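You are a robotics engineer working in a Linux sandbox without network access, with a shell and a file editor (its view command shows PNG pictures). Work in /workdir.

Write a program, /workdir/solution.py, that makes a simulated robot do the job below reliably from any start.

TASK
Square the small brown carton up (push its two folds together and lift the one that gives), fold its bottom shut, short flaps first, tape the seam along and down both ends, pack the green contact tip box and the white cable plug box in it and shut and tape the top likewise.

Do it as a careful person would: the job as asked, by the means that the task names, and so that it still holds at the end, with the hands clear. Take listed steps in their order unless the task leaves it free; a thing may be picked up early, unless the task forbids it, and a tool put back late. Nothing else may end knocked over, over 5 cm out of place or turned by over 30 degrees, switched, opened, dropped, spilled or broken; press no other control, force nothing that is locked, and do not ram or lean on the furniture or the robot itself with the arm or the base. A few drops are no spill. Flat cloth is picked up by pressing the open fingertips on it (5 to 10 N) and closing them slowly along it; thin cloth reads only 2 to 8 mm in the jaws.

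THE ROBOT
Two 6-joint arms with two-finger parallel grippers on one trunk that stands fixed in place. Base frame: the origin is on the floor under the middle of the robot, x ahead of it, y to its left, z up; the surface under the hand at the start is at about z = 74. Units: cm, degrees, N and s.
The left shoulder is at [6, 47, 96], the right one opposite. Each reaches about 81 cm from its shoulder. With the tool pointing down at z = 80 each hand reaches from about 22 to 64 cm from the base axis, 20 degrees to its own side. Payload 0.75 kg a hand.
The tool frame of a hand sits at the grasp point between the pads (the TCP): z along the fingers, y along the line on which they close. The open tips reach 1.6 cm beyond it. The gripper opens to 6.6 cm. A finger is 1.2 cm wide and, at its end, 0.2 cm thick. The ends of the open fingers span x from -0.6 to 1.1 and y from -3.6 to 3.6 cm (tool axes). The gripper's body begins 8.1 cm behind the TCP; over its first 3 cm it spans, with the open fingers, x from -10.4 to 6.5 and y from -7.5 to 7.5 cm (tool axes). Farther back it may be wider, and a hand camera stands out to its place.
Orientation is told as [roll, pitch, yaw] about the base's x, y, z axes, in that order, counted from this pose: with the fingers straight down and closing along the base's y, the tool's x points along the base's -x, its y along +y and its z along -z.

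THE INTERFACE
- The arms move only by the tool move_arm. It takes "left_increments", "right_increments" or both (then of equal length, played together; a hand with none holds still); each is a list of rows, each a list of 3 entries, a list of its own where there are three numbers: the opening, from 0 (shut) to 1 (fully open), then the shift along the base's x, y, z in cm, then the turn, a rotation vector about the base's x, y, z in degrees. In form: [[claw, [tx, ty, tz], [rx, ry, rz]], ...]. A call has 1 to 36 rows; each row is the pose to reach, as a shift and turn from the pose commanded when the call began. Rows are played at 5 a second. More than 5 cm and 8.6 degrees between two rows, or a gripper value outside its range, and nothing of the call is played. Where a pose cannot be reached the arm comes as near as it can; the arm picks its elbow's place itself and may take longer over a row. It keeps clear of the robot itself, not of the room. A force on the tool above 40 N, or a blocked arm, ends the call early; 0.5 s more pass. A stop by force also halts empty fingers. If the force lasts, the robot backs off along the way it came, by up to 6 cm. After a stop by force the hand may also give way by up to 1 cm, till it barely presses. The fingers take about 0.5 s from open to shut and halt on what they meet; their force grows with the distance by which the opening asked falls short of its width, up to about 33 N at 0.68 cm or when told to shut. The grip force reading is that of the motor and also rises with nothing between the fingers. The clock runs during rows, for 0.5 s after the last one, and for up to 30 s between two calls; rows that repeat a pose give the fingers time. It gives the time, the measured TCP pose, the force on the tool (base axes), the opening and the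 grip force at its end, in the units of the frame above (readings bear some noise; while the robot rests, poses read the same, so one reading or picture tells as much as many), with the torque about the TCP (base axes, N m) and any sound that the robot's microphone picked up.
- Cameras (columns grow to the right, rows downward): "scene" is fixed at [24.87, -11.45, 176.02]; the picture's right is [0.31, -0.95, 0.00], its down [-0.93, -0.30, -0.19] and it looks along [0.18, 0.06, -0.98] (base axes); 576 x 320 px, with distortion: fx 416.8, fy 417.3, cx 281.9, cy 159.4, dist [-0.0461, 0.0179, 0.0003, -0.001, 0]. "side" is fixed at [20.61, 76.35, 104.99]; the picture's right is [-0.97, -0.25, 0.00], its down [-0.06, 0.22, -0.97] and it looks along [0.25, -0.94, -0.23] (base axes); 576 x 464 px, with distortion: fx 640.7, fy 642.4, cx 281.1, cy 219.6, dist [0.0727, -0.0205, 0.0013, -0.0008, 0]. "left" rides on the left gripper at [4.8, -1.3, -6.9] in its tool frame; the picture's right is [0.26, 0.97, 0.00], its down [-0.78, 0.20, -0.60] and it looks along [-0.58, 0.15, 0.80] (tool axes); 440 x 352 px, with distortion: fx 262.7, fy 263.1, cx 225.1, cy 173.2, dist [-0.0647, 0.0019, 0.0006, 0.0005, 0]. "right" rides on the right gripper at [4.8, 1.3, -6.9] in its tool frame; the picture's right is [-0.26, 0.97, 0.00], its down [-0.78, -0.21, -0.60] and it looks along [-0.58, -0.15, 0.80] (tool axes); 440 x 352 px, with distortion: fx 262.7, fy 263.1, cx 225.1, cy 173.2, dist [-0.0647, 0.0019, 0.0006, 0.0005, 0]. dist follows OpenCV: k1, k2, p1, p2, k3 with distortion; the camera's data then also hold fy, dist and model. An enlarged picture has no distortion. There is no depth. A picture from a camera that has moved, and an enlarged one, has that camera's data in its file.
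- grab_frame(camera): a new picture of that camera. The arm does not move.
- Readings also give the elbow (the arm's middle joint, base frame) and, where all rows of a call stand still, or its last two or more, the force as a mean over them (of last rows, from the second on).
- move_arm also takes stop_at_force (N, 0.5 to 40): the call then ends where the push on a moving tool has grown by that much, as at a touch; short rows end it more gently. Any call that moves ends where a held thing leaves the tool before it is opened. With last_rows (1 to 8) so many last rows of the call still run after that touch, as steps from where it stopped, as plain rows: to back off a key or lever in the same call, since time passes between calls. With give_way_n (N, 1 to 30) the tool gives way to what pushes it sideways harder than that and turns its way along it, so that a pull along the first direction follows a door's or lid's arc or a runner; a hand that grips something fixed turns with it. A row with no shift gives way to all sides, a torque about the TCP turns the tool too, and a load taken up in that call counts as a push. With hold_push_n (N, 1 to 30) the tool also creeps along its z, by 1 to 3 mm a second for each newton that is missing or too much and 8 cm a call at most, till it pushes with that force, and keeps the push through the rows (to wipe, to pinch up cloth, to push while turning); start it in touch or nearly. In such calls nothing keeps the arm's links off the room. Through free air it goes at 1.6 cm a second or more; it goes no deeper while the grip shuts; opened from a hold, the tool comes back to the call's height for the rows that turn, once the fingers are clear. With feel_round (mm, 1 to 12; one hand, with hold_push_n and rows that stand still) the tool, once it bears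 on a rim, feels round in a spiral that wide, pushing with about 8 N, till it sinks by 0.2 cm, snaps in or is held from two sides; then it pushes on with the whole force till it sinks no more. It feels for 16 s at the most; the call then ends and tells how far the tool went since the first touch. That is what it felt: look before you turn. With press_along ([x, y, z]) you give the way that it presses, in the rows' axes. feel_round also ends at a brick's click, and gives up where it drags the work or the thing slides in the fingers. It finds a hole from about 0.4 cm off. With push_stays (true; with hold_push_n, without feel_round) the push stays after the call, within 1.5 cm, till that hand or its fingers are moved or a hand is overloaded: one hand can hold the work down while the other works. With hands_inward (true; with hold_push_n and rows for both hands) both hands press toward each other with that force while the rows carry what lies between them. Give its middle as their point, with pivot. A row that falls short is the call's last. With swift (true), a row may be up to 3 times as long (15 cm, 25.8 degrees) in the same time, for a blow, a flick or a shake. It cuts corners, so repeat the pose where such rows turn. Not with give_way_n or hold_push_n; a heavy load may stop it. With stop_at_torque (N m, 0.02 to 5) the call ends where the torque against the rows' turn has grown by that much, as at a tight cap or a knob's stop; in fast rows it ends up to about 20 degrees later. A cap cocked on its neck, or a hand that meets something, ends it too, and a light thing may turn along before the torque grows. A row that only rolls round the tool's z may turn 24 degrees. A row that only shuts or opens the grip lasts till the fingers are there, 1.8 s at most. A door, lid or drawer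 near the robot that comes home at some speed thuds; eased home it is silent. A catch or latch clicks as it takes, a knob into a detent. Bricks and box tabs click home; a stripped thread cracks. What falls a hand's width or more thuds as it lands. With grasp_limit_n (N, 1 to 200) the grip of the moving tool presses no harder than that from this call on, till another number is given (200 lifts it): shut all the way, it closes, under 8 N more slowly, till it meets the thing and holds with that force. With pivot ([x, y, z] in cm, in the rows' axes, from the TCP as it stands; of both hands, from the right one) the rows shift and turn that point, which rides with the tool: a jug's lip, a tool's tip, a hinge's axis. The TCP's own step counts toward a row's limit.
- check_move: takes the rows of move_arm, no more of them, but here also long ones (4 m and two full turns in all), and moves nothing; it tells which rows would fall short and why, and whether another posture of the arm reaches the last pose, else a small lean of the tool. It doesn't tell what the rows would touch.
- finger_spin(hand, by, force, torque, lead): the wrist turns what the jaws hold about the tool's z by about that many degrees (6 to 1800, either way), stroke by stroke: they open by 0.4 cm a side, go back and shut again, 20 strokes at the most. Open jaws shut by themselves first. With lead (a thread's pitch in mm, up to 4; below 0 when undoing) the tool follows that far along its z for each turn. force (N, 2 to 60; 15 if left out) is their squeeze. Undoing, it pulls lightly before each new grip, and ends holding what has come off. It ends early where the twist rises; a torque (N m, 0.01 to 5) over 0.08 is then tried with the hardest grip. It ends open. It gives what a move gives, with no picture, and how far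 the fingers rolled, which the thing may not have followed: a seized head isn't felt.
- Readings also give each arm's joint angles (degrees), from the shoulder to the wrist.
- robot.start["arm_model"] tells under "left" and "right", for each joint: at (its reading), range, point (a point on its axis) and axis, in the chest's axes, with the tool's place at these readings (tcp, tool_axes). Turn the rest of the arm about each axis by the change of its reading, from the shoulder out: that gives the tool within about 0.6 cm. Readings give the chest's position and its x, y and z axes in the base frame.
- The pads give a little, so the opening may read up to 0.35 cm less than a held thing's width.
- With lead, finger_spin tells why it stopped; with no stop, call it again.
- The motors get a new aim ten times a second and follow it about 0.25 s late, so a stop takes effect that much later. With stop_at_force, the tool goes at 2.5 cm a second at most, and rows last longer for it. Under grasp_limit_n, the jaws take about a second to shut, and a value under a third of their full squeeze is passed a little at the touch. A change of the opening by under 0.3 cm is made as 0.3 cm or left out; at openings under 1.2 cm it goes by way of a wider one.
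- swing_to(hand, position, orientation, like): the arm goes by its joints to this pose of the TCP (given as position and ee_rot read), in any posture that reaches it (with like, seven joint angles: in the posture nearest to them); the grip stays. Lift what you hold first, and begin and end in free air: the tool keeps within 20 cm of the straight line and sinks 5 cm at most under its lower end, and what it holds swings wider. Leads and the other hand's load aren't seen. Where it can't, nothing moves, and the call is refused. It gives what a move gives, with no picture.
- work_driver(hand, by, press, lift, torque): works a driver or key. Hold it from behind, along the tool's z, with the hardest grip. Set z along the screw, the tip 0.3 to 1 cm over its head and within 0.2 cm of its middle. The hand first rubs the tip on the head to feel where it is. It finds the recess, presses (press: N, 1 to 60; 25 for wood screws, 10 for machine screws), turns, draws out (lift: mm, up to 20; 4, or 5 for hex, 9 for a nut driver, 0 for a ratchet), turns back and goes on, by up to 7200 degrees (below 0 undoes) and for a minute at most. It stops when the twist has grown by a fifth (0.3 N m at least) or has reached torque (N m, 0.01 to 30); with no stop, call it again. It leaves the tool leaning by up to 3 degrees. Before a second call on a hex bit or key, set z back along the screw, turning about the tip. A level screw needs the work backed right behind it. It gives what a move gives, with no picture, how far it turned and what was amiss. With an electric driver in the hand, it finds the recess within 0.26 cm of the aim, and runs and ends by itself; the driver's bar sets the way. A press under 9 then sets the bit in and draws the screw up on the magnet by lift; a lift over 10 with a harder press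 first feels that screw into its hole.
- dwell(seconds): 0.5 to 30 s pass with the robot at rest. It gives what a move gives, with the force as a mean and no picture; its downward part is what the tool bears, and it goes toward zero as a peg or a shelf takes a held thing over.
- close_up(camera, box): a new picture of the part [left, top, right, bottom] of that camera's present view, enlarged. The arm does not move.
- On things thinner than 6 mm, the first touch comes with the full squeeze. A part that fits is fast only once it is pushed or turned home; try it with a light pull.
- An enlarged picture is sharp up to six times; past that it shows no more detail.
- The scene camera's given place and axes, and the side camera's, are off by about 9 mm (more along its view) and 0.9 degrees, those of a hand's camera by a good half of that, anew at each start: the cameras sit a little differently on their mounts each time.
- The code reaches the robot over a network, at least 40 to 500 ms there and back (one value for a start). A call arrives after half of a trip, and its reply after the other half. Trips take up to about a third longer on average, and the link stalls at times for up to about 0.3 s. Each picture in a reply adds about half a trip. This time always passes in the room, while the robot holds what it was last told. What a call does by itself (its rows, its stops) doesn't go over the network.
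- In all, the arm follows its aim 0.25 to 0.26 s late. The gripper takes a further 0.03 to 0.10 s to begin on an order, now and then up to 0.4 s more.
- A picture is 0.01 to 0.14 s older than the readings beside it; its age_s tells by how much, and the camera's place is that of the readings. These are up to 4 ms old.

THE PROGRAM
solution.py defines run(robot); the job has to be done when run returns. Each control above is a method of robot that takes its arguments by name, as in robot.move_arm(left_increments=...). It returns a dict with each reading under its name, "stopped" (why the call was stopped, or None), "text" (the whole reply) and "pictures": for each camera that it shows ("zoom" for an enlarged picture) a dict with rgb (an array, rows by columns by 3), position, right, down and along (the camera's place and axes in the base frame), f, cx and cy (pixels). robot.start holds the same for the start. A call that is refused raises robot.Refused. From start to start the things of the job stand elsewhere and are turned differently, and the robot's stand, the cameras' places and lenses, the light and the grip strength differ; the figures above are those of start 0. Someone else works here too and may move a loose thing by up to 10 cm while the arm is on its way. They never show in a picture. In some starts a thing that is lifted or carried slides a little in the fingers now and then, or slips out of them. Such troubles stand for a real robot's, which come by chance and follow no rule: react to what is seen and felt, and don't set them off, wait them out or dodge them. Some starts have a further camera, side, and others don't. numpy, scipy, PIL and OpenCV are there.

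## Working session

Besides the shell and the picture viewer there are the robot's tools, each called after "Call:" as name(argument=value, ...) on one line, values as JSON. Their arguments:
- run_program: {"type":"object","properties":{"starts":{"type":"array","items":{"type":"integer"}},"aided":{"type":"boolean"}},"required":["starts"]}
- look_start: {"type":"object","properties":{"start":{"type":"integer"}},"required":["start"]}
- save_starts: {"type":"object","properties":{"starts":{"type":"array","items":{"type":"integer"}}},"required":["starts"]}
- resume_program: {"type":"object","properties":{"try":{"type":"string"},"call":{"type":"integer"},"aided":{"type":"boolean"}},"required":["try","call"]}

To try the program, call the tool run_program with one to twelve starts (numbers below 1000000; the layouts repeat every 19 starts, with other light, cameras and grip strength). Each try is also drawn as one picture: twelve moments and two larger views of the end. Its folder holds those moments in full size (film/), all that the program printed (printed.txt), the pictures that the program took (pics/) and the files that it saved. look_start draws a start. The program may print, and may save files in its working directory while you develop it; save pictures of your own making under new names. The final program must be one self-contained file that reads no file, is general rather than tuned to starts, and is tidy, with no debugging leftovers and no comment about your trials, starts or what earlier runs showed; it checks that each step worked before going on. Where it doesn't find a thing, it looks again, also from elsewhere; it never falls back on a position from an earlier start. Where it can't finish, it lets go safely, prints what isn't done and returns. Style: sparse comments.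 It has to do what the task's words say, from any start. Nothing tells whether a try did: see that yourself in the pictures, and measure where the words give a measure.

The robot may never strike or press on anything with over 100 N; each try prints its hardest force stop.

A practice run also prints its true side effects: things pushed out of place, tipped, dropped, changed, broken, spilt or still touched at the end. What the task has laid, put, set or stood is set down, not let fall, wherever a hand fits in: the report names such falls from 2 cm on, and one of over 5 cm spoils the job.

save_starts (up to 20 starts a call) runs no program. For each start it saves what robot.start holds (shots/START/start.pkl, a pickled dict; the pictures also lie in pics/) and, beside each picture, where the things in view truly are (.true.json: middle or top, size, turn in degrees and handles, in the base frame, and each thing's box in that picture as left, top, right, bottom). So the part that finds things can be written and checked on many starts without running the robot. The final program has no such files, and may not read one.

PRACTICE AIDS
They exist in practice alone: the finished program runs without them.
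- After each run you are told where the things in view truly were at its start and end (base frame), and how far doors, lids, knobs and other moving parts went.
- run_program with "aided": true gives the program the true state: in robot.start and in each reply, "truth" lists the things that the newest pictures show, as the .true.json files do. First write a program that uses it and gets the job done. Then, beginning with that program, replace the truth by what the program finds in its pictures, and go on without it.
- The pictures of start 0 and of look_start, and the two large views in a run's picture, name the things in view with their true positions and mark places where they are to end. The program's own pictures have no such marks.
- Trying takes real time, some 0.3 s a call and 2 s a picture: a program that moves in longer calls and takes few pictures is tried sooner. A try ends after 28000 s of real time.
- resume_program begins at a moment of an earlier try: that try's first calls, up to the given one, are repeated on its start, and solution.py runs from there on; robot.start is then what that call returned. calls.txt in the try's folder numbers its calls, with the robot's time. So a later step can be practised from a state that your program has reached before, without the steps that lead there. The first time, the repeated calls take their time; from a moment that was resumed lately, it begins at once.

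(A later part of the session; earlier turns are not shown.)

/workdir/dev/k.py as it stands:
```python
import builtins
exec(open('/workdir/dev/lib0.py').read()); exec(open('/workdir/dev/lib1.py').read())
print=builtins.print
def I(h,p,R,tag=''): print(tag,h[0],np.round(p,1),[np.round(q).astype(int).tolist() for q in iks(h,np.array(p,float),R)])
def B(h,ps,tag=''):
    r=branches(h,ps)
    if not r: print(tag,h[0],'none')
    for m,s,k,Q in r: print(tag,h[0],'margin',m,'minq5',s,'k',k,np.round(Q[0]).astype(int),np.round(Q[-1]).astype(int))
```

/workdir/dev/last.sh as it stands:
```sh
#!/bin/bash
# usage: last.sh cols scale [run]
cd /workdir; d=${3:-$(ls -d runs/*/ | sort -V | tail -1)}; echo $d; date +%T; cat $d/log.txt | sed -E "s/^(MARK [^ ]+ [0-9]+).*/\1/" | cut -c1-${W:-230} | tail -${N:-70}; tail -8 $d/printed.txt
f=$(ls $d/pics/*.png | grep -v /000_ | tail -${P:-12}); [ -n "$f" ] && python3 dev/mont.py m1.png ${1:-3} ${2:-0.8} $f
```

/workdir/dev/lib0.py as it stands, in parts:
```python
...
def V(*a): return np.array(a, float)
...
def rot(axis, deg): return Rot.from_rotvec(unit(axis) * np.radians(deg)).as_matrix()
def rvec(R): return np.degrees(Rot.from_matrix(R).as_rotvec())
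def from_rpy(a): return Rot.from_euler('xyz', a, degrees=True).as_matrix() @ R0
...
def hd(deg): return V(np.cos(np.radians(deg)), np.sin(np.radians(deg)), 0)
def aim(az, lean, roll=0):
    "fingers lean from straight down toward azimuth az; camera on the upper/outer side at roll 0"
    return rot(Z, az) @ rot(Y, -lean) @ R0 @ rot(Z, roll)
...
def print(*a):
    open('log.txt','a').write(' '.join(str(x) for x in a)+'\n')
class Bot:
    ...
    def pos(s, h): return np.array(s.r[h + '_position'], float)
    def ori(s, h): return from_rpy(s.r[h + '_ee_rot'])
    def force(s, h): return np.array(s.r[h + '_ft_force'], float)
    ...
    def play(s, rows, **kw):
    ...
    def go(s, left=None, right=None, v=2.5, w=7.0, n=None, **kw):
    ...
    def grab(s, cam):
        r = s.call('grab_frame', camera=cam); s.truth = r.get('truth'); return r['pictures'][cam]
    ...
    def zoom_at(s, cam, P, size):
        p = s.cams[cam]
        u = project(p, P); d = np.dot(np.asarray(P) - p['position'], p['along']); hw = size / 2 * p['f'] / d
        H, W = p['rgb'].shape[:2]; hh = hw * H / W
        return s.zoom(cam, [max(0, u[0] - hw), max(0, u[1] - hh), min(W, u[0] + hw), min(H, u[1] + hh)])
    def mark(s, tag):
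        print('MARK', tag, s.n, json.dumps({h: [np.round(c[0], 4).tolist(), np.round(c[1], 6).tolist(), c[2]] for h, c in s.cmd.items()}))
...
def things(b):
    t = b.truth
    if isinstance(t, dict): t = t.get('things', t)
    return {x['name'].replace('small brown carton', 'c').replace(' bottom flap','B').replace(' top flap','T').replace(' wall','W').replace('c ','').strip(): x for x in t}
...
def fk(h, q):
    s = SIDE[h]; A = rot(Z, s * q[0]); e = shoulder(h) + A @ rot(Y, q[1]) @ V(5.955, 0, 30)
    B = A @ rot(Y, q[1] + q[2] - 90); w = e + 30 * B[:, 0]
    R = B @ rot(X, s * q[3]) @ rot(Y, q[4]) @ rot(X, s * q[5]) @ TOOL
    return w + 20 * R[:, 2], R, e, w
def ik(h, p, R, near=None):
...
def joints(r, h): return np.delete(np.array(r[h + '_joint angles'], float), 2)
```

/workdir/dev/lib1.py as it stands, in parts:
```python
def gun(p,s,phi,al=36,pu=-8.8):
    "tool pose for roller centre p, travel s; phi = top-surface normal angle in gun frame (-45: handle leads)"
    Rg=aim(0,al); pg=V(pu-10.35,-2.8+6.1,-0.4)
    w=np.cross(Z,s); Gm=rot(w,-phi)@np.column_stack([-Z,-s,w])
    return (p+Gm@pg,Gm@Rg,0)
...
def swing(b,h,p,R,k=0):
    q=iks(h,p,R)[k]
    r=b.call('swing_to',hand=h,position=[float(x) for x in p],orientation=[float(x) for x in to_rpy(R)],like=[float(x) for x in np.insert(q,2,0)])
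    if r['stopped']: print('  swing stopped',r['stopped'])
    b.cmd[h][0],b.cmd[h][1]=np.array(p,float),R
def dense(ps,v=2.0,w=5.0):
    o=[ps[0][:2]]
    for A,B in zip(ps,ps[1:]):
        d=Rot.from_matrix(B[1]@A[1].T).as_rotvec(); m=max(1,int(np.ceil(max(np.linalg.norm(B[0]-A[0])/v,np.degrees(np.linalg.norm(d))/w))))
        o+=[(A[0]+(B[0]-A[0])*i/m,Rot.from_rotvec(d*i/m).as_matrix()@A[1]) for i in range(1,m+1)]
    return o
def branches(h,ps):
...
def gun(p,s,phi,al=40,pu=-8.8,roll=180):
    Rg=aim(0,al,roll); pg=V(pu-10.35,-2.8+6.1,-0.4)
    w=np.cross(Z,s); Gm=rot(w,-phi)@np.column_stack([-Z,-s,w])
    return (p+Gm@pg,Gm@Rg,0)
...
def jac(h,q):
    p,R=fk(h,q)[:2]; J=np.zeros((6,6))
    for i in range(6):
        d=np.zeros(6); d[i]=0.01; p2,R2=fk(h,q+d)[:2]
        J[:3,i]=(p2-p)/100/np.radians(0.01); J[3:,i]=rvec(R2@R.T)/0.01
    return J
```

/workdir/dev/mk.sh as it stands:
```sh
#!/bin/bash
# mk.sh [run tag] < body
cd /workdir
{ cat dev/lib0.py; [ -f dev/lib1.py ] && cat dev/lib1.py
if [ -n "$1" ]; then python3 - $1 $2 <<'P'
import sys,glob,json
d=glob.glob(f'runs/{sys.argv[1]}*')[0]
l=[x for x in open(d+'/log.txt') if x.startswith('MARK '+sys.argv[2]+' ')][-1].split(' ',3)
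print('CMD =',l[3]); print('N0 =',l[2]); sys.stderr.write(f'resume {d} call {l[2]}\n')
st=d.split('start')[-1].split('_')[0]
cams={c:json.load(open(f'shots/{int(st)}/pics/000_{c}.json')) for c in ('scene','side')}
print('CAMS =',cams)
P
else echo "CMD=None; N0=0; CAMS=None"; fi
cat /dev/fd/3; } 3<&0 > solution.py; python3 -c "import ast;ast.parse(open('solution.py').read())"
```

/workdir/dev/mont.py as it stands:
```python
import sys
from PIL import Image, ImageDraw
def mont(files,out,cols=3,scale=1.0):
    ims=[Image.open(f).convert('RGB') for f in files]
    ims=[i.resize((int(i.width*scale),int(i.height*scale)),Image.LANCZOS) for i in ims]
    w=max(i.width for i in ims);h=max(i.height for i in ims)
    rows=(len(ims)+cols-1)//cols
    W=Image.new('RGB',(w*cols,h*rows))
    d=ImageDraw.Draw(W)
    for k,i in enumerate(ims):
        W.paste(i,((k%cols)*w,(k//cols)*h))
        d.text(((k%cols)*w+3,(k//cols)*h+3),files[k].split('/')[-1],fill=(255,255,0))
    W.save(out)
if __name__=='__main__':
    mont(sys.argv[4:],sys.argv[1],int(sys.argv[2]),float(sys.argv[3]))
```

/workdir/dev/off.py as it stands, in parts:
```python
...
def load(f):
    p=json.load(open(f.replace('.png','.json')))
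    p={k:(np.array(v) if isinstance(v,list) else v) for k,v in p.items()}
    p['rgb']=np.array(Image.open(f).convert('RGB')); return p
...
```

```bash
cd /workdir
cat >> dev/lib1.py <<'E'
def Jw(h,q):
    w=fk(h,q)[3]; J=np.zeros((3,3))
    for i in range(3):
        d=np.zeros(6); d[i]=.01; J[:,i]=(fk(h,q+d)[3]-w)/100/np.radians(.01)
    return J
def ext(b,h,q0):
    q=joints(b.r,h); J=Jw(h,q); sg=np.clip((q-q0)[:3]/0.3,-1,1)
    return b.force(h)+np.linalg.solve(J.T,V(.12,.85,.8)*sg+V(0,-.2,-.05))
def gpose(b,al=25):
    g=[x for n,x in things(b).items() if 'gun' in n][0]
    C=V(*g['centre']); H=V(*g['handles'][0]); G=b.ori('right')@aim(0,al,180).T; d=V(9.35,1.65,0.1)
    from scipy.optimize import least_squares
    def f(x):
        M=Rot.from_rotvec(x).as_matrix()@G; e=[*((M@d-(C-H))/0.06),(np.degrees(np.arccos(M[2,2]))-g['tilt'])/0.4,*(G.T@x/V(.02,.2,.2))]
        k=np.hypot(M[0,0],M[1,0]); e.append(k*((np.degrees(np.arctan2(M[1,0],M[0,0]))-g['yaw']+180)%360-180)/0.4)
        return e
    M=Rot.from_rotvec(least_squares(f,np.zeros(3)).x).as_matrix()@G
    return H+M@V(23.15,-3.3,0),M
def gshow(b,tag,c,s,q0):
    P,M=gpose(b); F=np.column_stack([s,np.cross(Z,s),Z]); P=F.T@(P-c); M=F.T@M
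    print(tag,'roller',P,'pitch %.0f tilt %.1f yaw %.1f'%(np.degrees(np.arctan2(-M[0,0],-M[2,0])),np.degrees(M[2,2]),np.degrees(-M[0,2])),'N',F.T@ext(b,'right',q0)+4*Z,'w',b.r['right_grip_width'])
    return P,M
E
dev/mk.sh 030 anchor <<'E'
def run(robot):
    b=Bot(robot)
    c=V(43.6,-6.1,92.9); s=hd(130); w=np.cross(Z,s); y=-49; l=-w; F=np.column_stack([s,w,Z])
    d=V(0,0.5,0); dr=V(0,0,0)
    def G(a,z,ph):
        p,R,g=gun(V(0,0,0),s,ph); M=Rot.from_rotvec(np.radians(F@dr)).as_matrix()
        return (c+F@(V(a,0,z)+d)+M@p,M@R,0)
    def step(a,z,ph,tag=''):
        q0=joints(b.r,'right'); b.go(right=G(a,z,ph),v=0.5,w=2); b.zoom_at('scene',c,40); return gshow(b,(a,z,ph),c,s,q0)
    for a,z,ph in ((-4,2.2,-15),(-2,2.2,-20),(0,2.6,-20),(2,3.0,-20),(4,3.4,-20),(6,2.6,-20),(8,2.2,-20),(9,2.5,-35),(10,2.5,-50),(11,2,-55),(13,2,-55)):
        P,M=step(a,z,ph); dr[0]-=0.6*np.degrees(M[2,2]); dr[2]-=0.6*np.degrees(-M[0,2]); d[1]-=0.6*P[1]
    print(d,dr)
    b.mark('edge')
E
```

```text
resume runs/030_start0 call 186
```

Call:
resume_program(try="030_start0", call=186, aided=true)

```text
start 0: the program ran to its end; ended at 273 s after 22 calls; force stops 0; side effects: sp carton back bottom is still touched; sp gun is still touched; picture: runs/034_start0/film.png
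truly, at the start (base frame, cm): small brown carton middle [46.1, -7.1, 74.2], turned -90.0 degrees; green contact tip box middle [40.8, 17.8, 75.7], turned 77.0 degrees; small brown carton inside top [41.7, -7.1, 82.8], turned -90.0 degrees; white cable plug box middle [56.5, 21.0, 76.2], turned -20.0 degrees; small brown carton left bottom flap middle [37.1, -3.7, 74.9], turned to 0.0 degrees (shut 90.0, open 0.0); small brown carton left wall middle [46.1, -3.6, 74.9], turned to 2.0 degrees (shut 90.0, open 0.0); small brown carton front bottom flap middle [36.8, -7.2, 74.2], turned to 0.0 degrees (shut 90.0, open 0.0); small brown carton back bottom flap middle [36.9, -24.2, 75.2], turned to 0.0 degrees (shut 90.0, open 0.0); small brown carton left top flap middle [55.1, -3.5, 74.9], turned to 0.0 degrees (shut 90.0, open 0.0); folded orange t-shirt middle [51.0, 46.6, 76.9], turned -89.0 degrees; folded orange t-shirt middle [51.6, 45.8, 74.9], turned -91.0 degrees; small brown carton back wall middle [46.3, -24.1, 75.2], turned to 178.0 degrees (shut 90.0, open 0.0); small brown carton front top flap middle [55.5, -7.1, 74.2], turned to 0.0 degrees (shut 90.0, open 0.0)
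truly, at the end (base frame, cm): small brown carton middle [37.1, -11.8, 87.6], turned -50.0 degrees; green contact tip box middle [40.7, 18.8, 75.7], turned 79.0 degrees; small brown carton inside top [43.7, -6.2, 92.1], turned -50.0 degrees; white cable plug box middle [56.5, 21.0, 76.2], turned -20.0 degrees; small brown carton back bottom flap middle [47.2, -3.6, 92.7], turned to 90.3 degrees (shut 90.0, open 0.0); red tape gun middle [30.7, 9.2, 106.2], turned -50.0 degrees; small brown carton back wall middle [50.5, -0.8, 87.6], turned to 91.2 degrees (shut 90.0, open 0.0); small brown carton left bottom flap middle [38.6, -0.4, 92.3], turned to 90.0 degrees (shut 90.0, open 0.0); small brown carton right bottom flap middle [48.9, -12.3, 92.3], turned to 90.0 degrees (shut 90.0, open 0.0); small brown carton front bottom flap middle [40.4, -9.0, 92.7], turned to 90.3 degrees (shut 90.0, open 0.0); small brown carton left wall middle [35.9, 3.0, 87.6], turned to 88.8 degrees (shut 90.0, open 0.0); small brown carton back top flap middle [50.5, -0.9, 78.3], turned to 0.8 degrees (shut 90.0, open 0.0); small brown carton right wall middle [51.7, -15.6, 87.6], turned to 88.8 degrees (shut 90.0, open 0.0); small brown carton left top flap middle [35.9, 3.0, 78.6], turned to -0.0 degrees (shut 90.0, open 0.0); small brown carton front top flap middle [37.1, -11.8, 78.3], turned to 0.1 degrees (shut 90.0, open 0.0); carton leaflet middle [75.2, -23.2, 87.3], turned -93.0 degrees
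truly, parts that move: small brown carton left bottom flap turns from 90 (shut) to 0 (open) degrees: 0 at the start, 0 to 90 on the way, 90 at the end; small brown carton left wall turns from 90 (shut) to 0 (open) degrees: 2 at the start, 2 to 88.9 on the way, 88.8 at the end; small brown carton front bottom flap turns from 90 (shut) to 0 (open) degrees: 0 at the start, 0 to 90.3 on the way, 90.3 at the end; small brown carton back bottom flap turns from 90 (shut) to 0 (open) degrees: 0 at the start, 0 to 90.3 on the way, 90.3 at the end; small brown carton left top flap turns from 90 (shut) to 0 (open) degrees: 0 at the start, 0 to 0 on the way, -0 at the end; small brown carton back wall turns from 90 (shut) to 0 (open) degrees: 178 at the start, 91.1 to 178 on the way, 91.2 at the end; small brown carton front top flap turns from 90 (shut) to 0 (open) degrees: 0 at the start, -0.1 to 1.2 on the way, 0.1 at the end; small brown carton back top flap turns from 90 (shut) to 0 (open) degrees: -0.2 at the start, -0.2 to 1 on the way, 0.8 at the end
```

```bash
cd /workdir; W=300 P=8 dev/last.sh 4 0.7
```

```text
runs/034_start0/
23:56:48
(-4, 2.2, -15) roller [-4.53 -0.53  1.52] pitch 13 tilt -2.8 yaw 0.1 N [-0.95  3.25  2.96] w 2.17
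  >> ['heard: rip']
(-2, 2.2, -20) roller [-2.81 -0.04  1.49] pitch 18 tilt -0.9 yaw 0.4 N [-1.07  0.49  5.36] w 2.17
  >> ['heard: rip']
(0, 2.6, -20) roller [-0.69  0.11  1.49] pitch 18 tilt 0.1 yaw 0.3 N [-1.72  0.98  2.85] w 2.17
(2, 3.0, -20) roller [1.24 0.15 1.49] pitch 18 tilt 0.3 yaw 0.2 N [-0.77  0.65  1.31] w 2.17
(4, 3.4, -20) roller [3.56 0.06 1.54] pitch 18 tilt 0.4 yaw -0.4 N [-0.87  1.47 -0.39] w 2.17
(6, 2.6, -20) roller [5.28 0.1  1.49] pitch 18 tilt 0.2 yaw 0.1 N [-2.24  0.28  2.51] w 2.17
  >> ['heard: snap, rip']
(8, 2.2, -20) roller [ 5.07 -0.06  1.53] pitch 21 tilt 0.2 yaw -0.9 N [-5.83  3.02  4.48] w 2.17
(9, 2.5, -35) roller [2.83 0.33 3.03] pitch 44 tilt 2.3 yaw -2.9 N [-11.32   0.25   3.24] w 2.35
  >> ['heard: rip']
(10, 2.5, -50) roller [8.79 0.61 1.49] pitch 49 tilt 1.2 yaw 0.4 N [-0.73 -0.4   4.92] w 2.17
(11, 2, -55) roller [9.27 0.33 1.61] pitch 56 tilt 0.3 yaw -0.4 N [-0.98 -0.3   5.98] w 2.17
  >> ['heard: rip']
(13, 2, -55) roller [11.4  -0.05  1.45] pitch 56 tilt 0.2 yaw 0.2 N [-1.14 -0.38  5.62] w 2.17
[ 0.   -0.11  0.  ] [-0.85  0.    1.76]
MARK edge 208
```

View /workdir/m1.png

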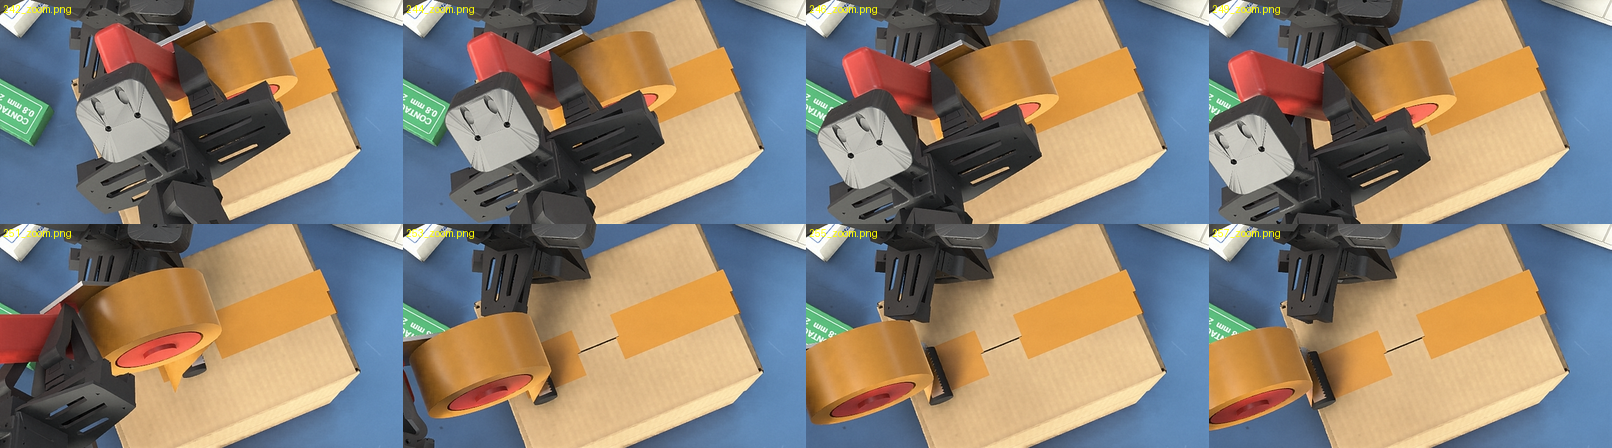

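```bash
cd /workdir
dev/mk.sh 034 edge <<'E'
def run(robot):
    b=Bot(robot)
    c=V(43.6,-6.1,92.9); s=hd(130); w=np.cross(Z,s); y=-49; l=-w; F=np.column_stack([s,w,Z])
    d=V(0,-0.11,0); dr=V(-.85,0,1.76)
    def G(a,z,ph):
        p,R,g=gun(V(0,0,0),s,ph); M=Rot.from_rotvec(np.radians(F@dr)).as_matrix()
        return (c+F@(V(a,0,z)+d)+M@p,M@R,0)
    def step(a,z,ph,tag=''):
        q0=joints(b.r,'right'); b.go(right=G(a,z,ph),v=0.5,w=2); b.zoom_at('side',c+s*12-Z*2,30); return gshow(b,(a,z,ph),c,s,q0)
    for a,z,ph in ((14,3,-56),(13.5,4,-58),(12.5,3.5,-58),(11.7,2.5,-58),(11.7,1,-58),(11.7,-0.5,-58)):
        P,M=step(a,z,ph); dr[0]-=0.6*np.degrees(M[2,2]); dr[2]-=0.6*np.degrees(-M[0,2]); d[1]-=0.6*P[1]
    print(d,dr)
    b.mark('down')
    for a,z,ph in ((13,-0.5,-48),(14,-0.5,-38),(15,-0.5,-28),(16,-0.5,-18),(18,-0.5,-8),(20,-0.5,2),(22,-1,5)):
        P,M=step(a,z,ph)
E
```

```text
resume runs/034_start0 call 208
```

Call:
resume_program(try="034_start0", call=208, aided=true)

```text
start 0: the program ran to its end; ended at 293 s after 26 calls; force stops 0; side effects: sp carton back bottom is still touched; sp gun is still touched; picture: runs/035_start0/film.png
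truly, at the start (base frame, cm): small brown carton middle [46.1, -7.1, 74.2], turned -90.0 degrees; green contact tip box middle [40.8, 17.8, 75.7], turned 77.0 degrees; small brown carton inside top [41.7, -7.1, 82.8], turned -90.0 degrees; white cable plug box middle [56.5, 21.0, 76.2], turned -20.0 degrees; small brown carton left bottom flap middle [37.1, -3.7, 74.9], turned to 0.0 degrees (shut 90.0, open 0.0); small brown carton left wall middle [46.1, -3.6, 74.9], turned to 2.0 degrees (shut 90.0, open 0.0); small brown carton front bottom flap middle [36.8, -7.2, 74.2], turned to 0.0 degrees (shut 90.0, open 0.0); small brown carton back bottom flap middle [36.9, -24.2, 75.2], turned to 0.0 degrees (shut 90.0, open 0.0); small brown carton left top flap middle [55.1, -3.5, 74.9], turned to 0.0 degrees (shut 90.0, open 0.0); folded orange t-shirt middle [51.0, 46.6, 76.9], turned -89.0 degrees; folded orange t-shirt middle [51.6, 45.8, 74.9], turned -91.0 degrees; small brown carton back wall middle [46.3, -24.1, 75.2], turned to 178.0 degrees (shut 90.0, open 0.0); small brown carton front top flap middle [55.5, -7.1, 74.2], turned to 0.0 degrees (shut 90.0, open 0.0)
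truly, at the end (base frame, cm): small brown carton middle [37.1, -11.9, 87.6], turned -50.0 degrees; green contact tip box middle [40.7, 18.8, 75.7], turned 79.0 degrees; small brown carton inside top [43.7, -6.3, 92.1], turned -50.0 degrees; white cable plug box middle [56.5, 21.0, 76.2], turned -20.0 degrees; small brown carton back bottom flap middle [47.2, -3.7, 92.7], turned to 90.3 degrees (shut 90.0, open 0.0); red tape gun middle [34.8, 5.7, 102.3], turned 175.0 degrees; small brown carton back wall middle [50.5, -0.9, 87.6], turned to 91.2 degrees (shut 90.0, open 0.0); small brown carton left bottom flap middle [38.6, -0.5, 92.3], turned to 90.0 degrees (shut 90.0, open 0.0); small brown carton right bottom flap middle [48.9, -12.4, 92.3], turned to 90.0 degrees (shut 90.0, open 0.0); small brown carton front bottom flap middle [40.3, -9.1, 92.7], turned to 90.2 degrees (shut 90.0, open 0.0); small brown carton left wall middle [35.9, 2.8, 87.6], turned to 88.8 degrees (shut 90.0, open 0.0); small brown carton back top flap middle [50.5, -1.0, 78.3], turned to 0.2 degrees (shut 90.0, open 0.0); small brown carton right wall middle [51.7, -15.7, 87.6], turned to 88.8 degrees (shut 90.0, open 0.0); small brown carton left top flap middle [35.9, 2.8, 78.7], turned to -0.0 degrees (shut 90.0, open 0.0); small brown carton right top flap middle [51.7, -15.7, 78.6], turned to -0.1 degrees (shut 90.0, open 0.0); small brown carton front top flap middle [37.1, -11.9, 78.3], turned to 0.7 degrees (shut 90.0, open 0.0)
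truly, parts that move: small brown carton left bottom flap turns from 90 (shut) to 0 (open) degrees: 0 at the start, 0 to 90 on the way, 90 at the end; small brown carton left wall turns from 90 (shut) to 0 (open) degrees: 2 at the start, 2 to 88.9 on the way, 88.8 at the end; small brown carton front bottom flap turns from 90 (shut) to 0 (open) degrees: 0 at the start, 0 to 90.3 on the way, 90.2 at the end; small brown carton back bottom flap turns from 90 (shut) to 0 (open) degrees: 0 at the start, 0 to 90.3 on the way, 90.3 at the end; small brown carton left top flap turns from 90 (shut) to 0 (open) degrees: 0 at the start, 0 to 0 on the way, -0 at the end; small brown carton back wall turns from 90 (shut) to 0 (open) degrees: 178 at the start, 91.1 to 178 on the way, 91.2 at the end; small brown carton front top flap turns from 90 (shut) to 0 (open) degrees: 0 at the start, -0.1 to 1.2 on the way, 0.7 at the end; small brown carton back top flap turns from 90 (shut) to 0 (open) degrees: -0.2 at the start, -0.2 to 1 on the way, 0.2 at the end
```

```bash
cd /workdir; W=300 P=12 dev/last.sh 4 0.7
```

```text
runs/035_start0/
23:59:05
(14, 3, -56) roller [13.22  0.32  0.81] pitch 54 tilt 1.1 yaw 0.2 N [-0.52 -0.1   0.88] w 2.17
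(13.5, 4, -58) roller [13.    0.16  1.5 ] pitch 56 tilt 0.2 yaw -0.5 N [ 0.24 -0.94  1.69] w 2.17
(12.5, 3.5, -58) roller [12.83  0.09  0.75] pitch 58 tilt 0.3 yaw 0.8 N [5.47 1.45 6.09] w 2.17
(11.7, 2.5, -58) roller [12.78  0.21  0.72] pitch 57 tilt 0.1 yaw 1.3 N [ 8.7  -0.16  9.31] w 2.17
(11.7, 1, -58) roller [12.71  0.33  0.84] pitch 57 tilt -0.8 yaw -0.0 N [-2.02  9.25  8.24] w 2.17
(11.7, -0.5, -58) roller [12.67  0.13  0.87] pitch 58 tilt -0.9 yaw -0.4 N [ 8.81 -0.1  14.12] w 2.17
[ 0.   -0.85  0.  ] [-0.85  0.    0.88]
MARK down 220
(13, -0.5, -48) roller [13.71  0.62 -0.78] pitch 47 tilt 2.2 yaw -1.3 N [ 6.57  3.86 14.25] w 2.2
  >> ['heard: snap']
(14, -0.5, -38) roller [13.56  0.95 -4.78] pitch 38 tilt 5.3 yaw -3.9 N [ 2.73 -1.4  -1.11] w 2.17
(15, -0.5, -28) roller [14.45  0.93 -4.53] pitch 28 tilt 6.3 yaw -2.3 N [ 2.18 -1.67 -1.39] w 2.17
(16, -0.5, -18) roller [15.5   0.72 -4.43] pitch 17 tilt 6.4 yaw -1.4 N [ 2.   -2.51 -0.35] w 2.17
(18, -0.5, -8) roller [17.52  0.88 -4.4 ] pitch 7 tilt 7.2 yaw -0.2 N [ 3.11 -2.31 -1.59] w 2.17
(20, -0.5, 2) roller [19.27  0.65 -4.22] pitch -2 tilt 6.9 yaw 0.6 N [ 1.35 -0.39 -1.22] w 2.17
(22, -1, 5) roller [21.02  0.45 -3.78] pitch -6 tilt 6.1 yaw 0.2 N [ 0.09 -0.44 -1.09] w 2.17
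```

View /workdir/m1.png

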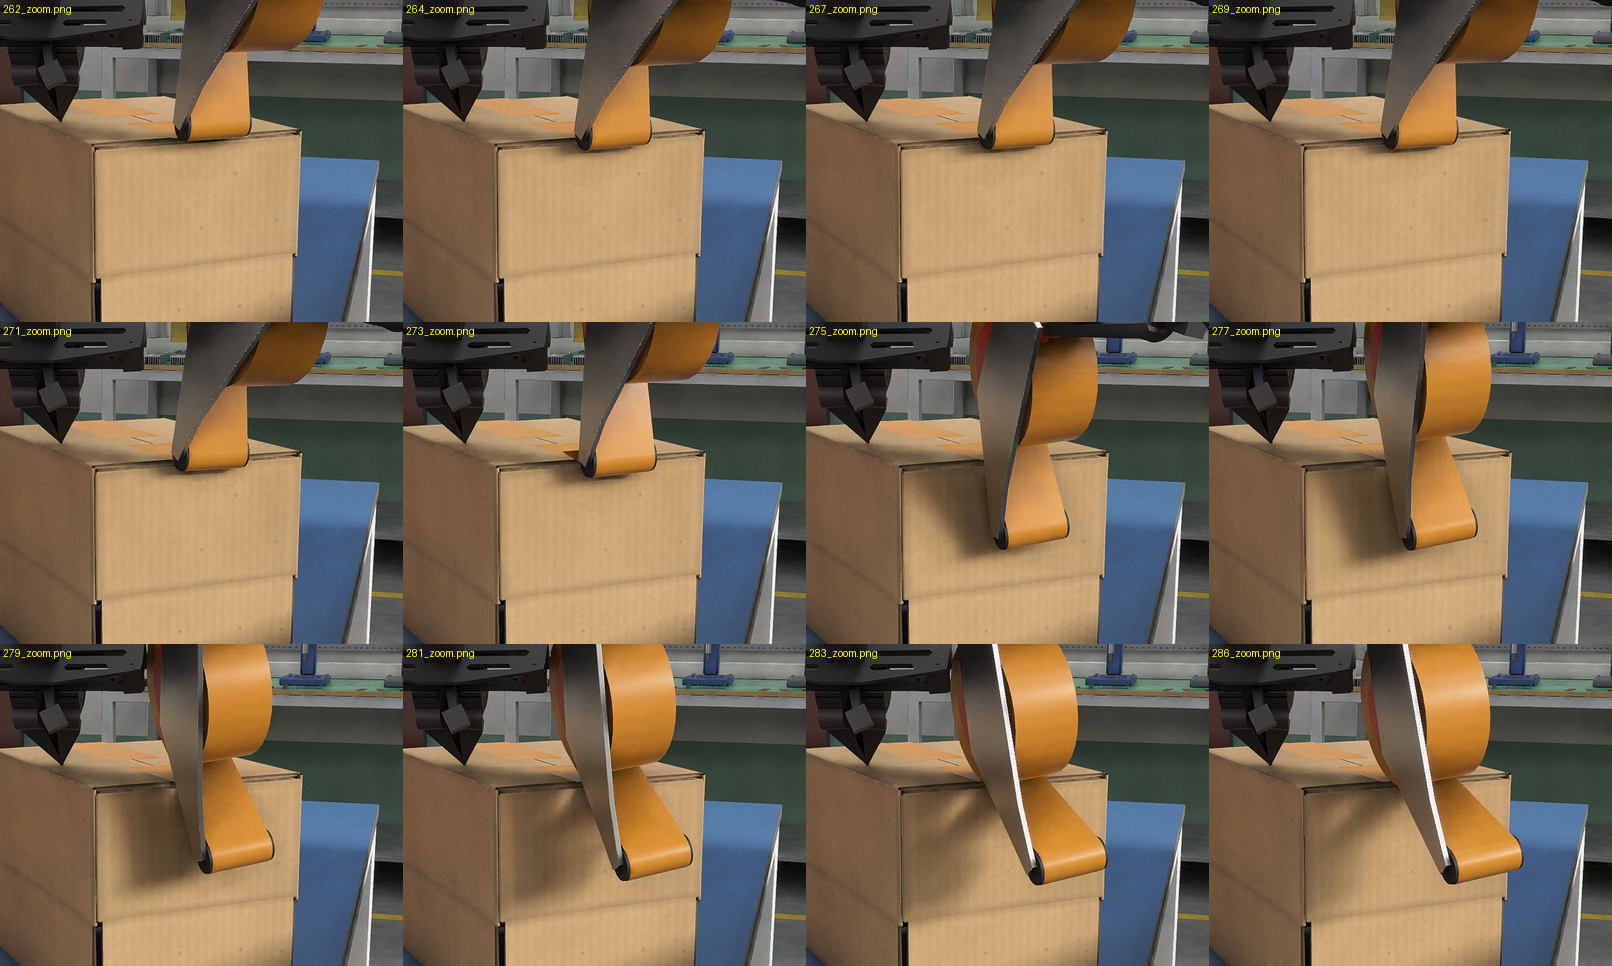

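```bash
cd /workdir
dev/mk.sh 028 held <<'E'
def run(robot):
    b=Bot(robot); rng=np.random.default_rng(1); D=[]; h='right'
    b.go(right=(b.cmd[h][0]+Z*20,))
    swing(b,h,*gun(V(46,-34,96),hd(135),-20)[:2],0)
    for i in range(80):
        q=joints(b.r,h)
        for _ in range(300):
            ro=V(rng.uniform(36,52),rng.uniform(-50,-28),rng.uniform(88,100)); p,R,_=gun(ro,hd(rng.uniform(110,160)),rng.uniform(-60,10))
            R=Rot.from_rotvec(np.radians(rng.uniform(-25,25,3))).as_matrix()@R
            if p[1]>-26 or np.linalg.norm(p-b.cmd[h][0])>18: continue
            r=[x for x in branches(h,[b.cmd[h][:2],(p,R)]) if np.abs(x[3][0]-q).max()<30]
            if r and r[0][0]>10 and r[0][1]>15: break
        else: p,R=b.cmd[h][:2]
        c0=list(b.cmd[h]); b.go(right=(p,R,0),v=1.5,w=4)
        D.append(dict(c0=c0,cmd=list(b.cmd[h]),r={k:v for k,v in b.r.items() if k not in('pictures','truth')}))
        if i%4==0:
            b.grab('scene'); D[-1]['gun']=[x for n,x in things(b).items() if 'gun' in n]
    pickle.dump(D,open('arm.pkl','wb'))
E
```

```text
resume runs/028_start0 call 169
```

Call:
resume_program(try="028_start0", call=169, aided=true)

```text
start 0: the program ran to its end; ended at 456 s after 102 calls; force stops 0; side effects: sp carton front bottom is still touched; sp gun is still touched; sp carton back bottom is still touched; picture: runs/036_start0/film.png
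truly, at the start (base frame, cm): small brown carton middle [46.1, -7.1, 74.2], turned -90.0 degrees; green contact tip box middle [40.8, 17.8, 75.7], turned 77.0 degrees; small brown carton inside top [41.7, -7.1, 82.8], turned -90.0 degrees; white cable plug box middle [56.5, 21.0, 76.2], turned -20.0 degrees; small brown carton left bottom flap middle [37.1, -3.7, 74.9], turned to 0.0 degrees (shut 90.0, open 0.0); small brown carton left wall middle [46.1, -3.6, 74.9], turned to 2.0 degrees (shut 90.0, open 0.0); small brown carton front bottom flap middle [36.8, -7.2, 74.2], turned to 0.0 degrees (shut 90.0, open 0.0); small brown carton back bottom flap middle [36.9, -24.2, 75.2], turned to 0.0 degrees (shut 90.0, open 0.0); small brown carton left top flap middle [55.1, -3.5, 74.9], turned to 0.0 degrees (shut 90.0, open 0.0); folded orange t-shirt middle [51.0, 46.6, 76.9], turned -89.0 degrees; folded orange t-shirt middle [51.6, 45.8, 74.9], turned -91.0 degrees; small brown carton back wall middle [46.3, -24.1, 75.2], turned to 178.0 degrees (shut 90.0, open 0.0); small brown carton front top flap middle [55.5, -7.1, 74.2], turned to 0.0 degrees (shut 90.0, open 0.0)
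truly, at the end (base frame, cm): small brown carton middle [35.9, -13.9, 87.4], turned -51.0 degrees; green contact tip box middle [40.7, 18.8, 75.7], turned 79.0 degrees; small brown carton inside top [42.5, -8.5, 92.0], turned -51.0 degrees; white cable plug box middle [56.5, 21.0, 76.2], turned -20.0 degrees; small brown carton front bottom flap middle [39.1, -11.3, 93.1], turned to 82.0 degrees (shut 90.0, open 0.0); red tape gun middle [45.0, -49.1, 112.6], turned -47.0 degrees; small brown carton left bottom flap middle [37.6, -2.7, 92.2], turned to 90.0 degrees (shut 90.0, open 0.0); small brown carton back bottom flap middle [46.3, -6.2, 92.6], turned to 90.3 degrees (shut 90.0, open 0.0); small brown carton right bottom flap middle [47.8, -14.7, 92.2], turned to 90.0 degrees (shut 90.0, open 0.0); small brown carton left wall middle [35.1, 0.8, 87.5], turned to 87.8 degrees (shut 90.0, open 0.0); small brown carton back wall middle [49.7, -3.5, 87.6], turned to 92.2 degrees (shut 90.0, open 0.0); small brown carton front top flap middle [36.7, -13.2, 78.2], turned to 13.1 degrees (shut 90.0, open 0.0); small brown carton left top flap middle [35.2, 0.8, 78.5], turned to -0.0 degrees (shut 90.0, open 0.0); small brown carton back top flap middle [49.8, -3.4, 78.3], turned to -0.3 degrees (shut 90.0, open 0.0); carton leaflet middle [75.2, -23.2, 87.3], turned -93.0 degrees
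truly, parts that move: small brown carton left bottom flap turns from 90 (shut) to 0 (open) degrees: 0 at the start, 0 to 90 on the way, 90 at the end; small brown carton left wall turns from 90 (shut) to 0 (open) degrees: 2 at the start, 2 to 88.9 on the way, 87.8 at the end; small brown carton front bottom flap turns from 90 (shut) to 0 (open) degrees: 0 at the start, 0 to 87.5 on the way, 82 at the end; small brown carton back bottom flap turns from 90 (shut) to 0 (open) degrees: 0 at the start, 0 to 90.3 on the way, 90.3 at the end; small brown carton left top flap turns from 90 (shut) to 0 (open) degrees: 0 at the start, 0 to 0 on the way, -0 at the end; small brown carton back wall turns from 90 (shut) to 0 (open) degrees: 178 at the start, 91.1 to 178 on the way, 92.2 at the end; small brown carton front top flap turns from 90 (shut) to 0 (open) degrees: 0 at the start, 0 to 13.1 on the way, 13.1 at the end; small brown carton right bottom flap turns from 90 (shut) to 0 (open) degrees: 90 at the start, 90 to 90 on the way, 90 at the end
```

```bash
cd /workdir; cat runs/036_start0/log.txt | head; cat > /tmp/a.py <<'E'
exec(open('/workdir/dev/k.py').read())
D=pickle.load(open('/workdir/runs/036_start0/arm.pkl','rb')); h='right'
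Q=np.array([joints(d['r'],h) for d in D]); Qm=np.array([ik(h,V(*d['r'][h+'_position']),from_rpy(d['r'][h+'_ee_rot']),q) for d,q in zip(D,Q)])
Fm=np.array([np.r_[d['r'][h+'_ft_force'],d['r'][h+'_moment']] for d in D])
S=[];E=[]
for d,q,qm in zip(D,Q,Qm):
    (p0,R0_,_),(p1,R1,_)=d['c0'],d['cmd']
    qa=ik(h,p0,R0_,q); qb=ik(h,p1,R1,q); dv=Rot.from_matrix(R1@R0_.T).as_rotvec()
    qc=ik(h,p1-(p1-p0)*0.3,Rot.from_rotvec(-dv*0.3).as_matrix()@R1,q)
    S.append(np.where((np.abs(qb-qa)>3)&(np.sign(qb-qc)==np.sign(qb-qa))&(np.abs(qb-qc)>0.7),np.sign(qb-qa),0)); E.append(qb-qm)
S=np.array(S);E=np.array(E)
Rs=[fk(h,q)[1] for q in Q]
A=np.concatenate([np.column_stack([np.cross(R[:,i],-Z) for i in range(3)]) for R in Rs]); mc=np.linalg.lstsq(A,Fm[:,3:].ravel(),rcond=None)[0]
print('meanF',Fm[:,:3].mean(0),'m*com gunframe',aim(0,25,180)@mc*100, np.std(A@mc-Fm[:,3:].ravel()))
W=-Fm[:,2].mean()
T=np.array([-jac(h,q).T@np.r_[-Z*W,np.cross(R@mc,-Z)] for q,R in zip(Q,Rs)])
for j in range(6):
    m=S[:,j]!=0; A=np.c_[T[m,j],S[m,j],np.ones(m.sum())]; k,r=np.linalg.lstsq(A,E[m,j],rcond=None)[:2]
    A2=A[:,:2]; k2,r2=np.linalg.lstsq(A2,E[m,j],rcond=None)[:2]
    print(j+1,'deg/Nm, fric, off',k,np.sqrt(r/m.sum()),'|',k2,np.sqrt(r2/m.sum()),'tau',T[m,j].mean().round(2),T[m,j].std().round(2))
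for d in D:
    if d.get('gun'):
        class B: pass
        b=B(); b.truth=d['gun']; b.ori=lambda h:from_rpy(d['r'][h+'_ee_rot']); P,M=gpose(b); G=b.ori(h)@aim(0,25,180).T
        print(np.round(G.T@rvec(M@G.T),1),G.T@(V(*d['gun'][0]['handles'][0])-d['r'][h+'_position']),G.T@(P-d['r'][h+'_position']))
E
python3 /tmp/a.py
```

```text
  IK? right (6, 'jump', array([ 24., -41., 140.,  -2.,  18., -39.]), array([ 16., -41., 138.,  25.,  23., -66.]))
  IK? right (7, 'jump', array([ 11., -28., 128.,  39.,  19., -42.]), array([ 16., -29., 125.,  17.,  21., -16.]))
  IK? right (7, 'jump', array([ 15., -47., 143.,  -2.,  19., -39.]), array([ 20., -46., 143., -30.,  19., -12.]))
meanF [-0.7   0.14 -4.68] m*com gunframe [37.7   2.71  0.86] 0.09364381439432443
1 deg/Nm, fric, off [-1.34e+10  2.55e-01  6.68e-02] [0.22] | [-9.31e+09  2.53e-01] [0.23] tau 0.0 0.0
2 deg/Nm, fric, off [0.71 0.95 0.18] [0.23] | [0.61 0.94] [0.23] tau -1.76 0.29
3 deg/Nm, fric, off [ 0.19  0.61 -0.25] [0.2] | [0.33 0.63] [0.2] tau -1.84 0.29
4 deg/Nm, fric, off [1.22 0.38 0.02] [0.39] | [1.25 0.37] [0.39] tau 0.41 0.42
5 deg/Nm, fric, off [0.72 0.41 0.05] [0.23] | [0.66 0.43] [0.23] tau -0.14 0.36
6 deg/Nm, fric, off [ 1.66  0.43 -0.26] [0.41] | [2.9  0.37] [0.45] tau -0.11 0.11
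[-0.4  0.9 -2. ] [-5.66  0.7   0.48] [17.36 -3.4   0.14]
[-0.4 -0.4 -2.3] [-5.76  0.29  0.53] [17.24 -3.91  0.72]
[ 0.5 -3.2 -2.7] [-4.64  0.9   0.36] [18.29 -3.5   1.61]
[-1.4 -0.1 -2.4] [-5.55  0.44  0.58] [17.44 -3.81  0.69]
[-0.8  0.3 -1.7] [-5.64  0.68  0.75] [17.4  -3.32  0.66]
[-0.5  0.  -2.3] [-5.77  0.49  0.72] [17.23 -3.74  0.75]
[-0.6  0.1 -3.4] [-5.53  0.81  0.5 ] [17.39 -3.84  0.5 ]
[-0.9 -0.9 -3.5] [-5.07  0.3   0.48] [17.83 -4.39  0.89]
[ 1.2 -3.4 -2.3] [-4.21  0.96  0.37] [18.75 -3.28  1.64]
[-0.9 -1.5 -3.3] [-5.04  0.35  0.39] [17.87 -4.29  1.05]
[-0.2 -0.9 -3.1] [-5.42  0.53  0.47] [17.52 -4.02  0.84]
[-1.  -1.5 -3.8] [-4.93  0.37  0.6 ] [17.94 -4.47  1.29]
[-0.5 -3.5 -3.5] [-4.86  0.41  0.45] [18.   -4.29  1.89]
[-1.2 -0.2 -2.5] [-5.4   0.7   0.76] [17.59 -3.59  0.91]
[-1.3 -0.8 -3.5] [-5.27  0.46  0.56] [17.64 -4.22  0.98]
[-1.2 -1.4 -2.4] [-5.18  0.44  0.66] [17.81 -3.8   1.31]
[-1.  -1.6 -3.2] [-5.15  0.49  0.54] [17.77 -4.11  1.24]
[ 0.1 -2.6 -2.6] [-5.02  0.2   0.56] [17.93 -4.14  1.61]
[-0.7  0.2 -3. ] [-5.35  0.78  0.44] [17.6  -3.72  0.4 ]
[-0.6 -0.9 -2.7] [-5.33  0.44  0.7 ] [17.64 -3.95  1.12]
```

```bash
cd /workdir
cat >> dev/lib1.py <<'E'
COMP=V(1.3,.62,.33,1.25,.68,2.5); FRIC=V(.25,.95,.62,.37,.42,.37)
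GT=aim(0,25,180).T
GUNW=(4.5,GT@V(8.4,.6,.2)); ROLLER=GT@V(18.35,-3.3,.9)
def qnow(b,h): return ik(h,b.pos(h),b.ori(h),joints(b.r,h))
def mv(b,v=2.5,w=7.0,load=None,push=None,at=None,n=None,kw={},**ways):
    "desired waypoints from the measured pose; push = force applied by the tool at tool point at"
    rows={}
    for h,t in ways.items():
        t=t if isinstance(t,list) else [t]
        q=qnow(b,h); cur=(b.pos(h),b.ori(h)); out=[]; g=b.cmd[h][2]
        def bend(q):
            R=fk(h,q)[1]; W=np.zeros(6)
            if load and h=='right': W+=np.r_[Z*load[0],np.cross(R@load[1]/100,Z*load[0])]
            if push is not None: W+=np.r_[push,np.cross(R@(V(0,0,1.6) if at is None else at)/100,push)]
            return COMP*(jac(h,q).T@W)
        z=np.clip((ik(h,*b.cmd[h][:2],q)-q-bend(q))/FRIC,-1,1)
        for x in t:
            p,R=x[:2]; g=x[2] if len(x)>2 else g
            d=Rot.from_matrix(R@cur[1].T).as_rotvec(); m=n or max(2,int(np.ceil(max(np.linalg.norm(p-cur[0])/v,np.degrees(np.linalg.norm(d))/w))))
            for i in range(1,m+1):
                q2=ik(h,cur[0]+(p-cur[0])*i/m,Rot.from_rotvec(d*i/m).as_matrix()@cur[1],q)
                z=np.clip(z+(q2-q)/0.12,-1,1); q=q2
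                out.append((*fk(h,q+FRIC*z+bend(q))[:2],g))
            cur=(p,R)
        o=[]; last=b.cmd[h]
        for x in out:
            for y in dense([last,x],4.5,8)[1:]: o.append((*y,x[2]))
            last=x
        rows[h]=o
    return b.play(rows,**kw)
E
dev/mk.sh 034 edge <<'E'
def run(robot):
    b=Bot(robot)
    c=V(43.6,-6.1,92.9); s=hd(130); w=np.cross(Z,s); y=-49; l=-w; F=np.column_stack([s,w,Z])
    b.grab('scene'); P,M=gpose(b); Rh=b.ori('right'); rel=(Rh.T@(P-b.pos('right')),Rh.T@M)
    def G(a,z,ph):
        Gm=rot(w,-ph)@np.column_stack([-Z,-s,w]); R=Gm@rel[1].T
        return (c+F@V(a,0,z)-R@rel[0],R,0)
    def step(a,z,ph,fs=0,fz=0):
        q0=joints(b.r,'right'); t=G(a,z,ph); mv(b,right=t,v=0.5,w=2,load=GUNW,push=s*fs+Z*fz,at=ROLLER); b.zoom_at('side',c+s*12-Z*2,30)
        return gshow(b,f"{(a,z,ph,fs,fz)} e{F.T@(b.pos('right')-t[0])}",c,s,q0)
    for x in ((12,1.4,-56,0,-4),(14.2,0.5,-56),(14.2,-1.5,-56),(13.5,-1.5,-56,-4.5),(13.5,-3.5,-56,-4.5),(13.5,-5.5,-56,-4.5)): step(*x)
    b.mark('down')
    for x in ((13.6,-5,-48),(13.8,-5,-40),(14.5,-5,-32),(15,-5,-24),(16,-5,-16),(17,-5,-8),(19,-5,0),(22,-5,0)): step(*x)
E
```

```text
resume runs/034_start0 call 208
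```

Call:
resume_program(try="034_start0", call=208, aided=true)

```text
start 0: the program ran to its end; ended at 300 s after 29 calls; force stops 0; side effects: sp carton back bottom is still touched; sp gun is still touched; picture: runs/037_start0/film.png
truly, at the start (base frame, cm): small brown carton middle [46.1, -7.1, 74.2], turned -90.0 degrees; green contact tip box middle [40.8, 17.8, 75.7], turned 77.0 degrees; small brown carton inside top [41.7, -7.1, 82.8], turned -90.0 degrees; white cable plug box middle [56.5, 21.0, 76.2], turned -20.0 degrees; small brown carton left bottom flap middle [37.1, -3.7, 74.9], turned to 0.0 degrees (shut 90.0, open 0.0); small brown carton left wall middle [46.1, -3.6, 74.9], turned to 2.0 degrees (shut 90.0, open 0.0); small brown carton front bottom flap middle [36.8, -7.2, 74.2], turned to 0.0 degrees (shut 90.0, open 0.0); small brown carton back bottom flap middle [36.9, -24.2, 75.2], turned to 0.0 degrees (shut 90.0, open 0.0); small brown carton left top flap middle [55.1, -3.5, 74.9], turned to 0.0 degrees (shut 90.0, open 0.0); folded orange t-shirt middle [51.0, 46.6, 76.9], turned -89.0 degrees; folded orange t-shirt middle [51.6, 45.8, 74.9], turned -91.0 degrees; small brown carton back wall middle [46.3, -24.1, 75.2], turned to 178.0 degrees (shut 90.0, open 0.0); small brown carton front top flap middle [55.5, -7.1, 74.2], turned to 0.0 degrees (shut 90.0, open 0.0)
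truly, at the end (base frame, cm): small brown carton middle [37.1, -11.9, 87.6], turned -50.0 degrees; green contact tip box middle [40.7, 18.8, 75.7], turned 79.0 degrees; small brown carton inside top [43.7, -6.3, 92.1], turned -50.0 degrees; white cable plug box middle [56.5, 21.0, 76.2], turned -20.0 degrees; small brown carton back bottom flap middle [47.3, -3.7, 92.7], turned to 90.3 degrees (shut 90.0, open 0.0); small brown carton back wall middle [50.5, -0.9, 87.6], turned to 91.2 degrees (shut 90.0, open 0.0); red tape gun middle [33.2, 6.6, 102.4], turned 61.0 degrees; small brown carton left bottom flap middle [38.7, -0.5, 92.3], turned to 90.0 degrees (shut 90.0, open 0.0); small brown carton right bottom flap middle [49.0, -12.4, 92.3], turned to 90.0 degrees (shut 90.0, open 0.0); small brown carton front bottom flap middle [40.4, -9.1, 92.7], turned to 90.2 degrees (shut 90.0, open 0.0); small brown carton left wall middle [35.9, 2.8, 87.6], turned to 88.8 degrees (shut 90.0, open 0.0); small brown carton back top flap middle [50.5, -1.0, 78.3], turned to 0.6 degrees (shut 90.0, open 0.0); small brown carton right wall middle [51.7, -15.7, 87.6], turned to 88.8 degrees (shut 90.0, open 0.0); small brown carton left top flap middle [35.9, 2.8, 78.6], turned to -0.0 degrees (shut 90.0, open 0.0); small brown carton right top flap middle [51.7, -15.7, 78.6], turned to -0.1 degrees (shut 90.0, open 0.0); small brown carton front top flap middle [37.1, -11.9, 78.3], turned to 0.2 degrees (shut 90.0, open 0.0)
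truly, parts that move: small brown carton left bottom flap turns from 90 (shut) to 0 (open) degrees: 0 at the start, 0 to 90 on the way, 90 at the end; small brown carton left wall turns from 90 (shut) to 0 (open) degrees: 2 at the start, 2 to 88.8 on the way, 88.8 at the end; small brown carton front bottom flap turns from 90 (shut) to 0 (open) degrees: 0 at the start, 0 to 90.3 on the way, 90.2 at the end; small brown carton back bottom flap turns from 90 (shut) to 0 (open) degrees: 0 at the start, 0 to 90.3 on the way, 90.3 at the end; small brown carton left top flap turns from 90 (shut) to 0 (open) degrees: 0 at the start, 0 to 0 on the way, -0 at the end; small brown carton back wall turns from 90 (shut) to 0 (open) degrees: 178 at the start, 91.2 to 178 on the way, 91.2 at the end; small brown carton front top flap turns from 90 (shut) to 0 (open) degrees: 0 at the start, 0 to 0.2 on the way, 0.2 at the end; small brown carton right bottom flap turns from 90 (shut) to 0 (open) degrees: 90 at the start, 90 to 90 on the way, 90 at the end
```

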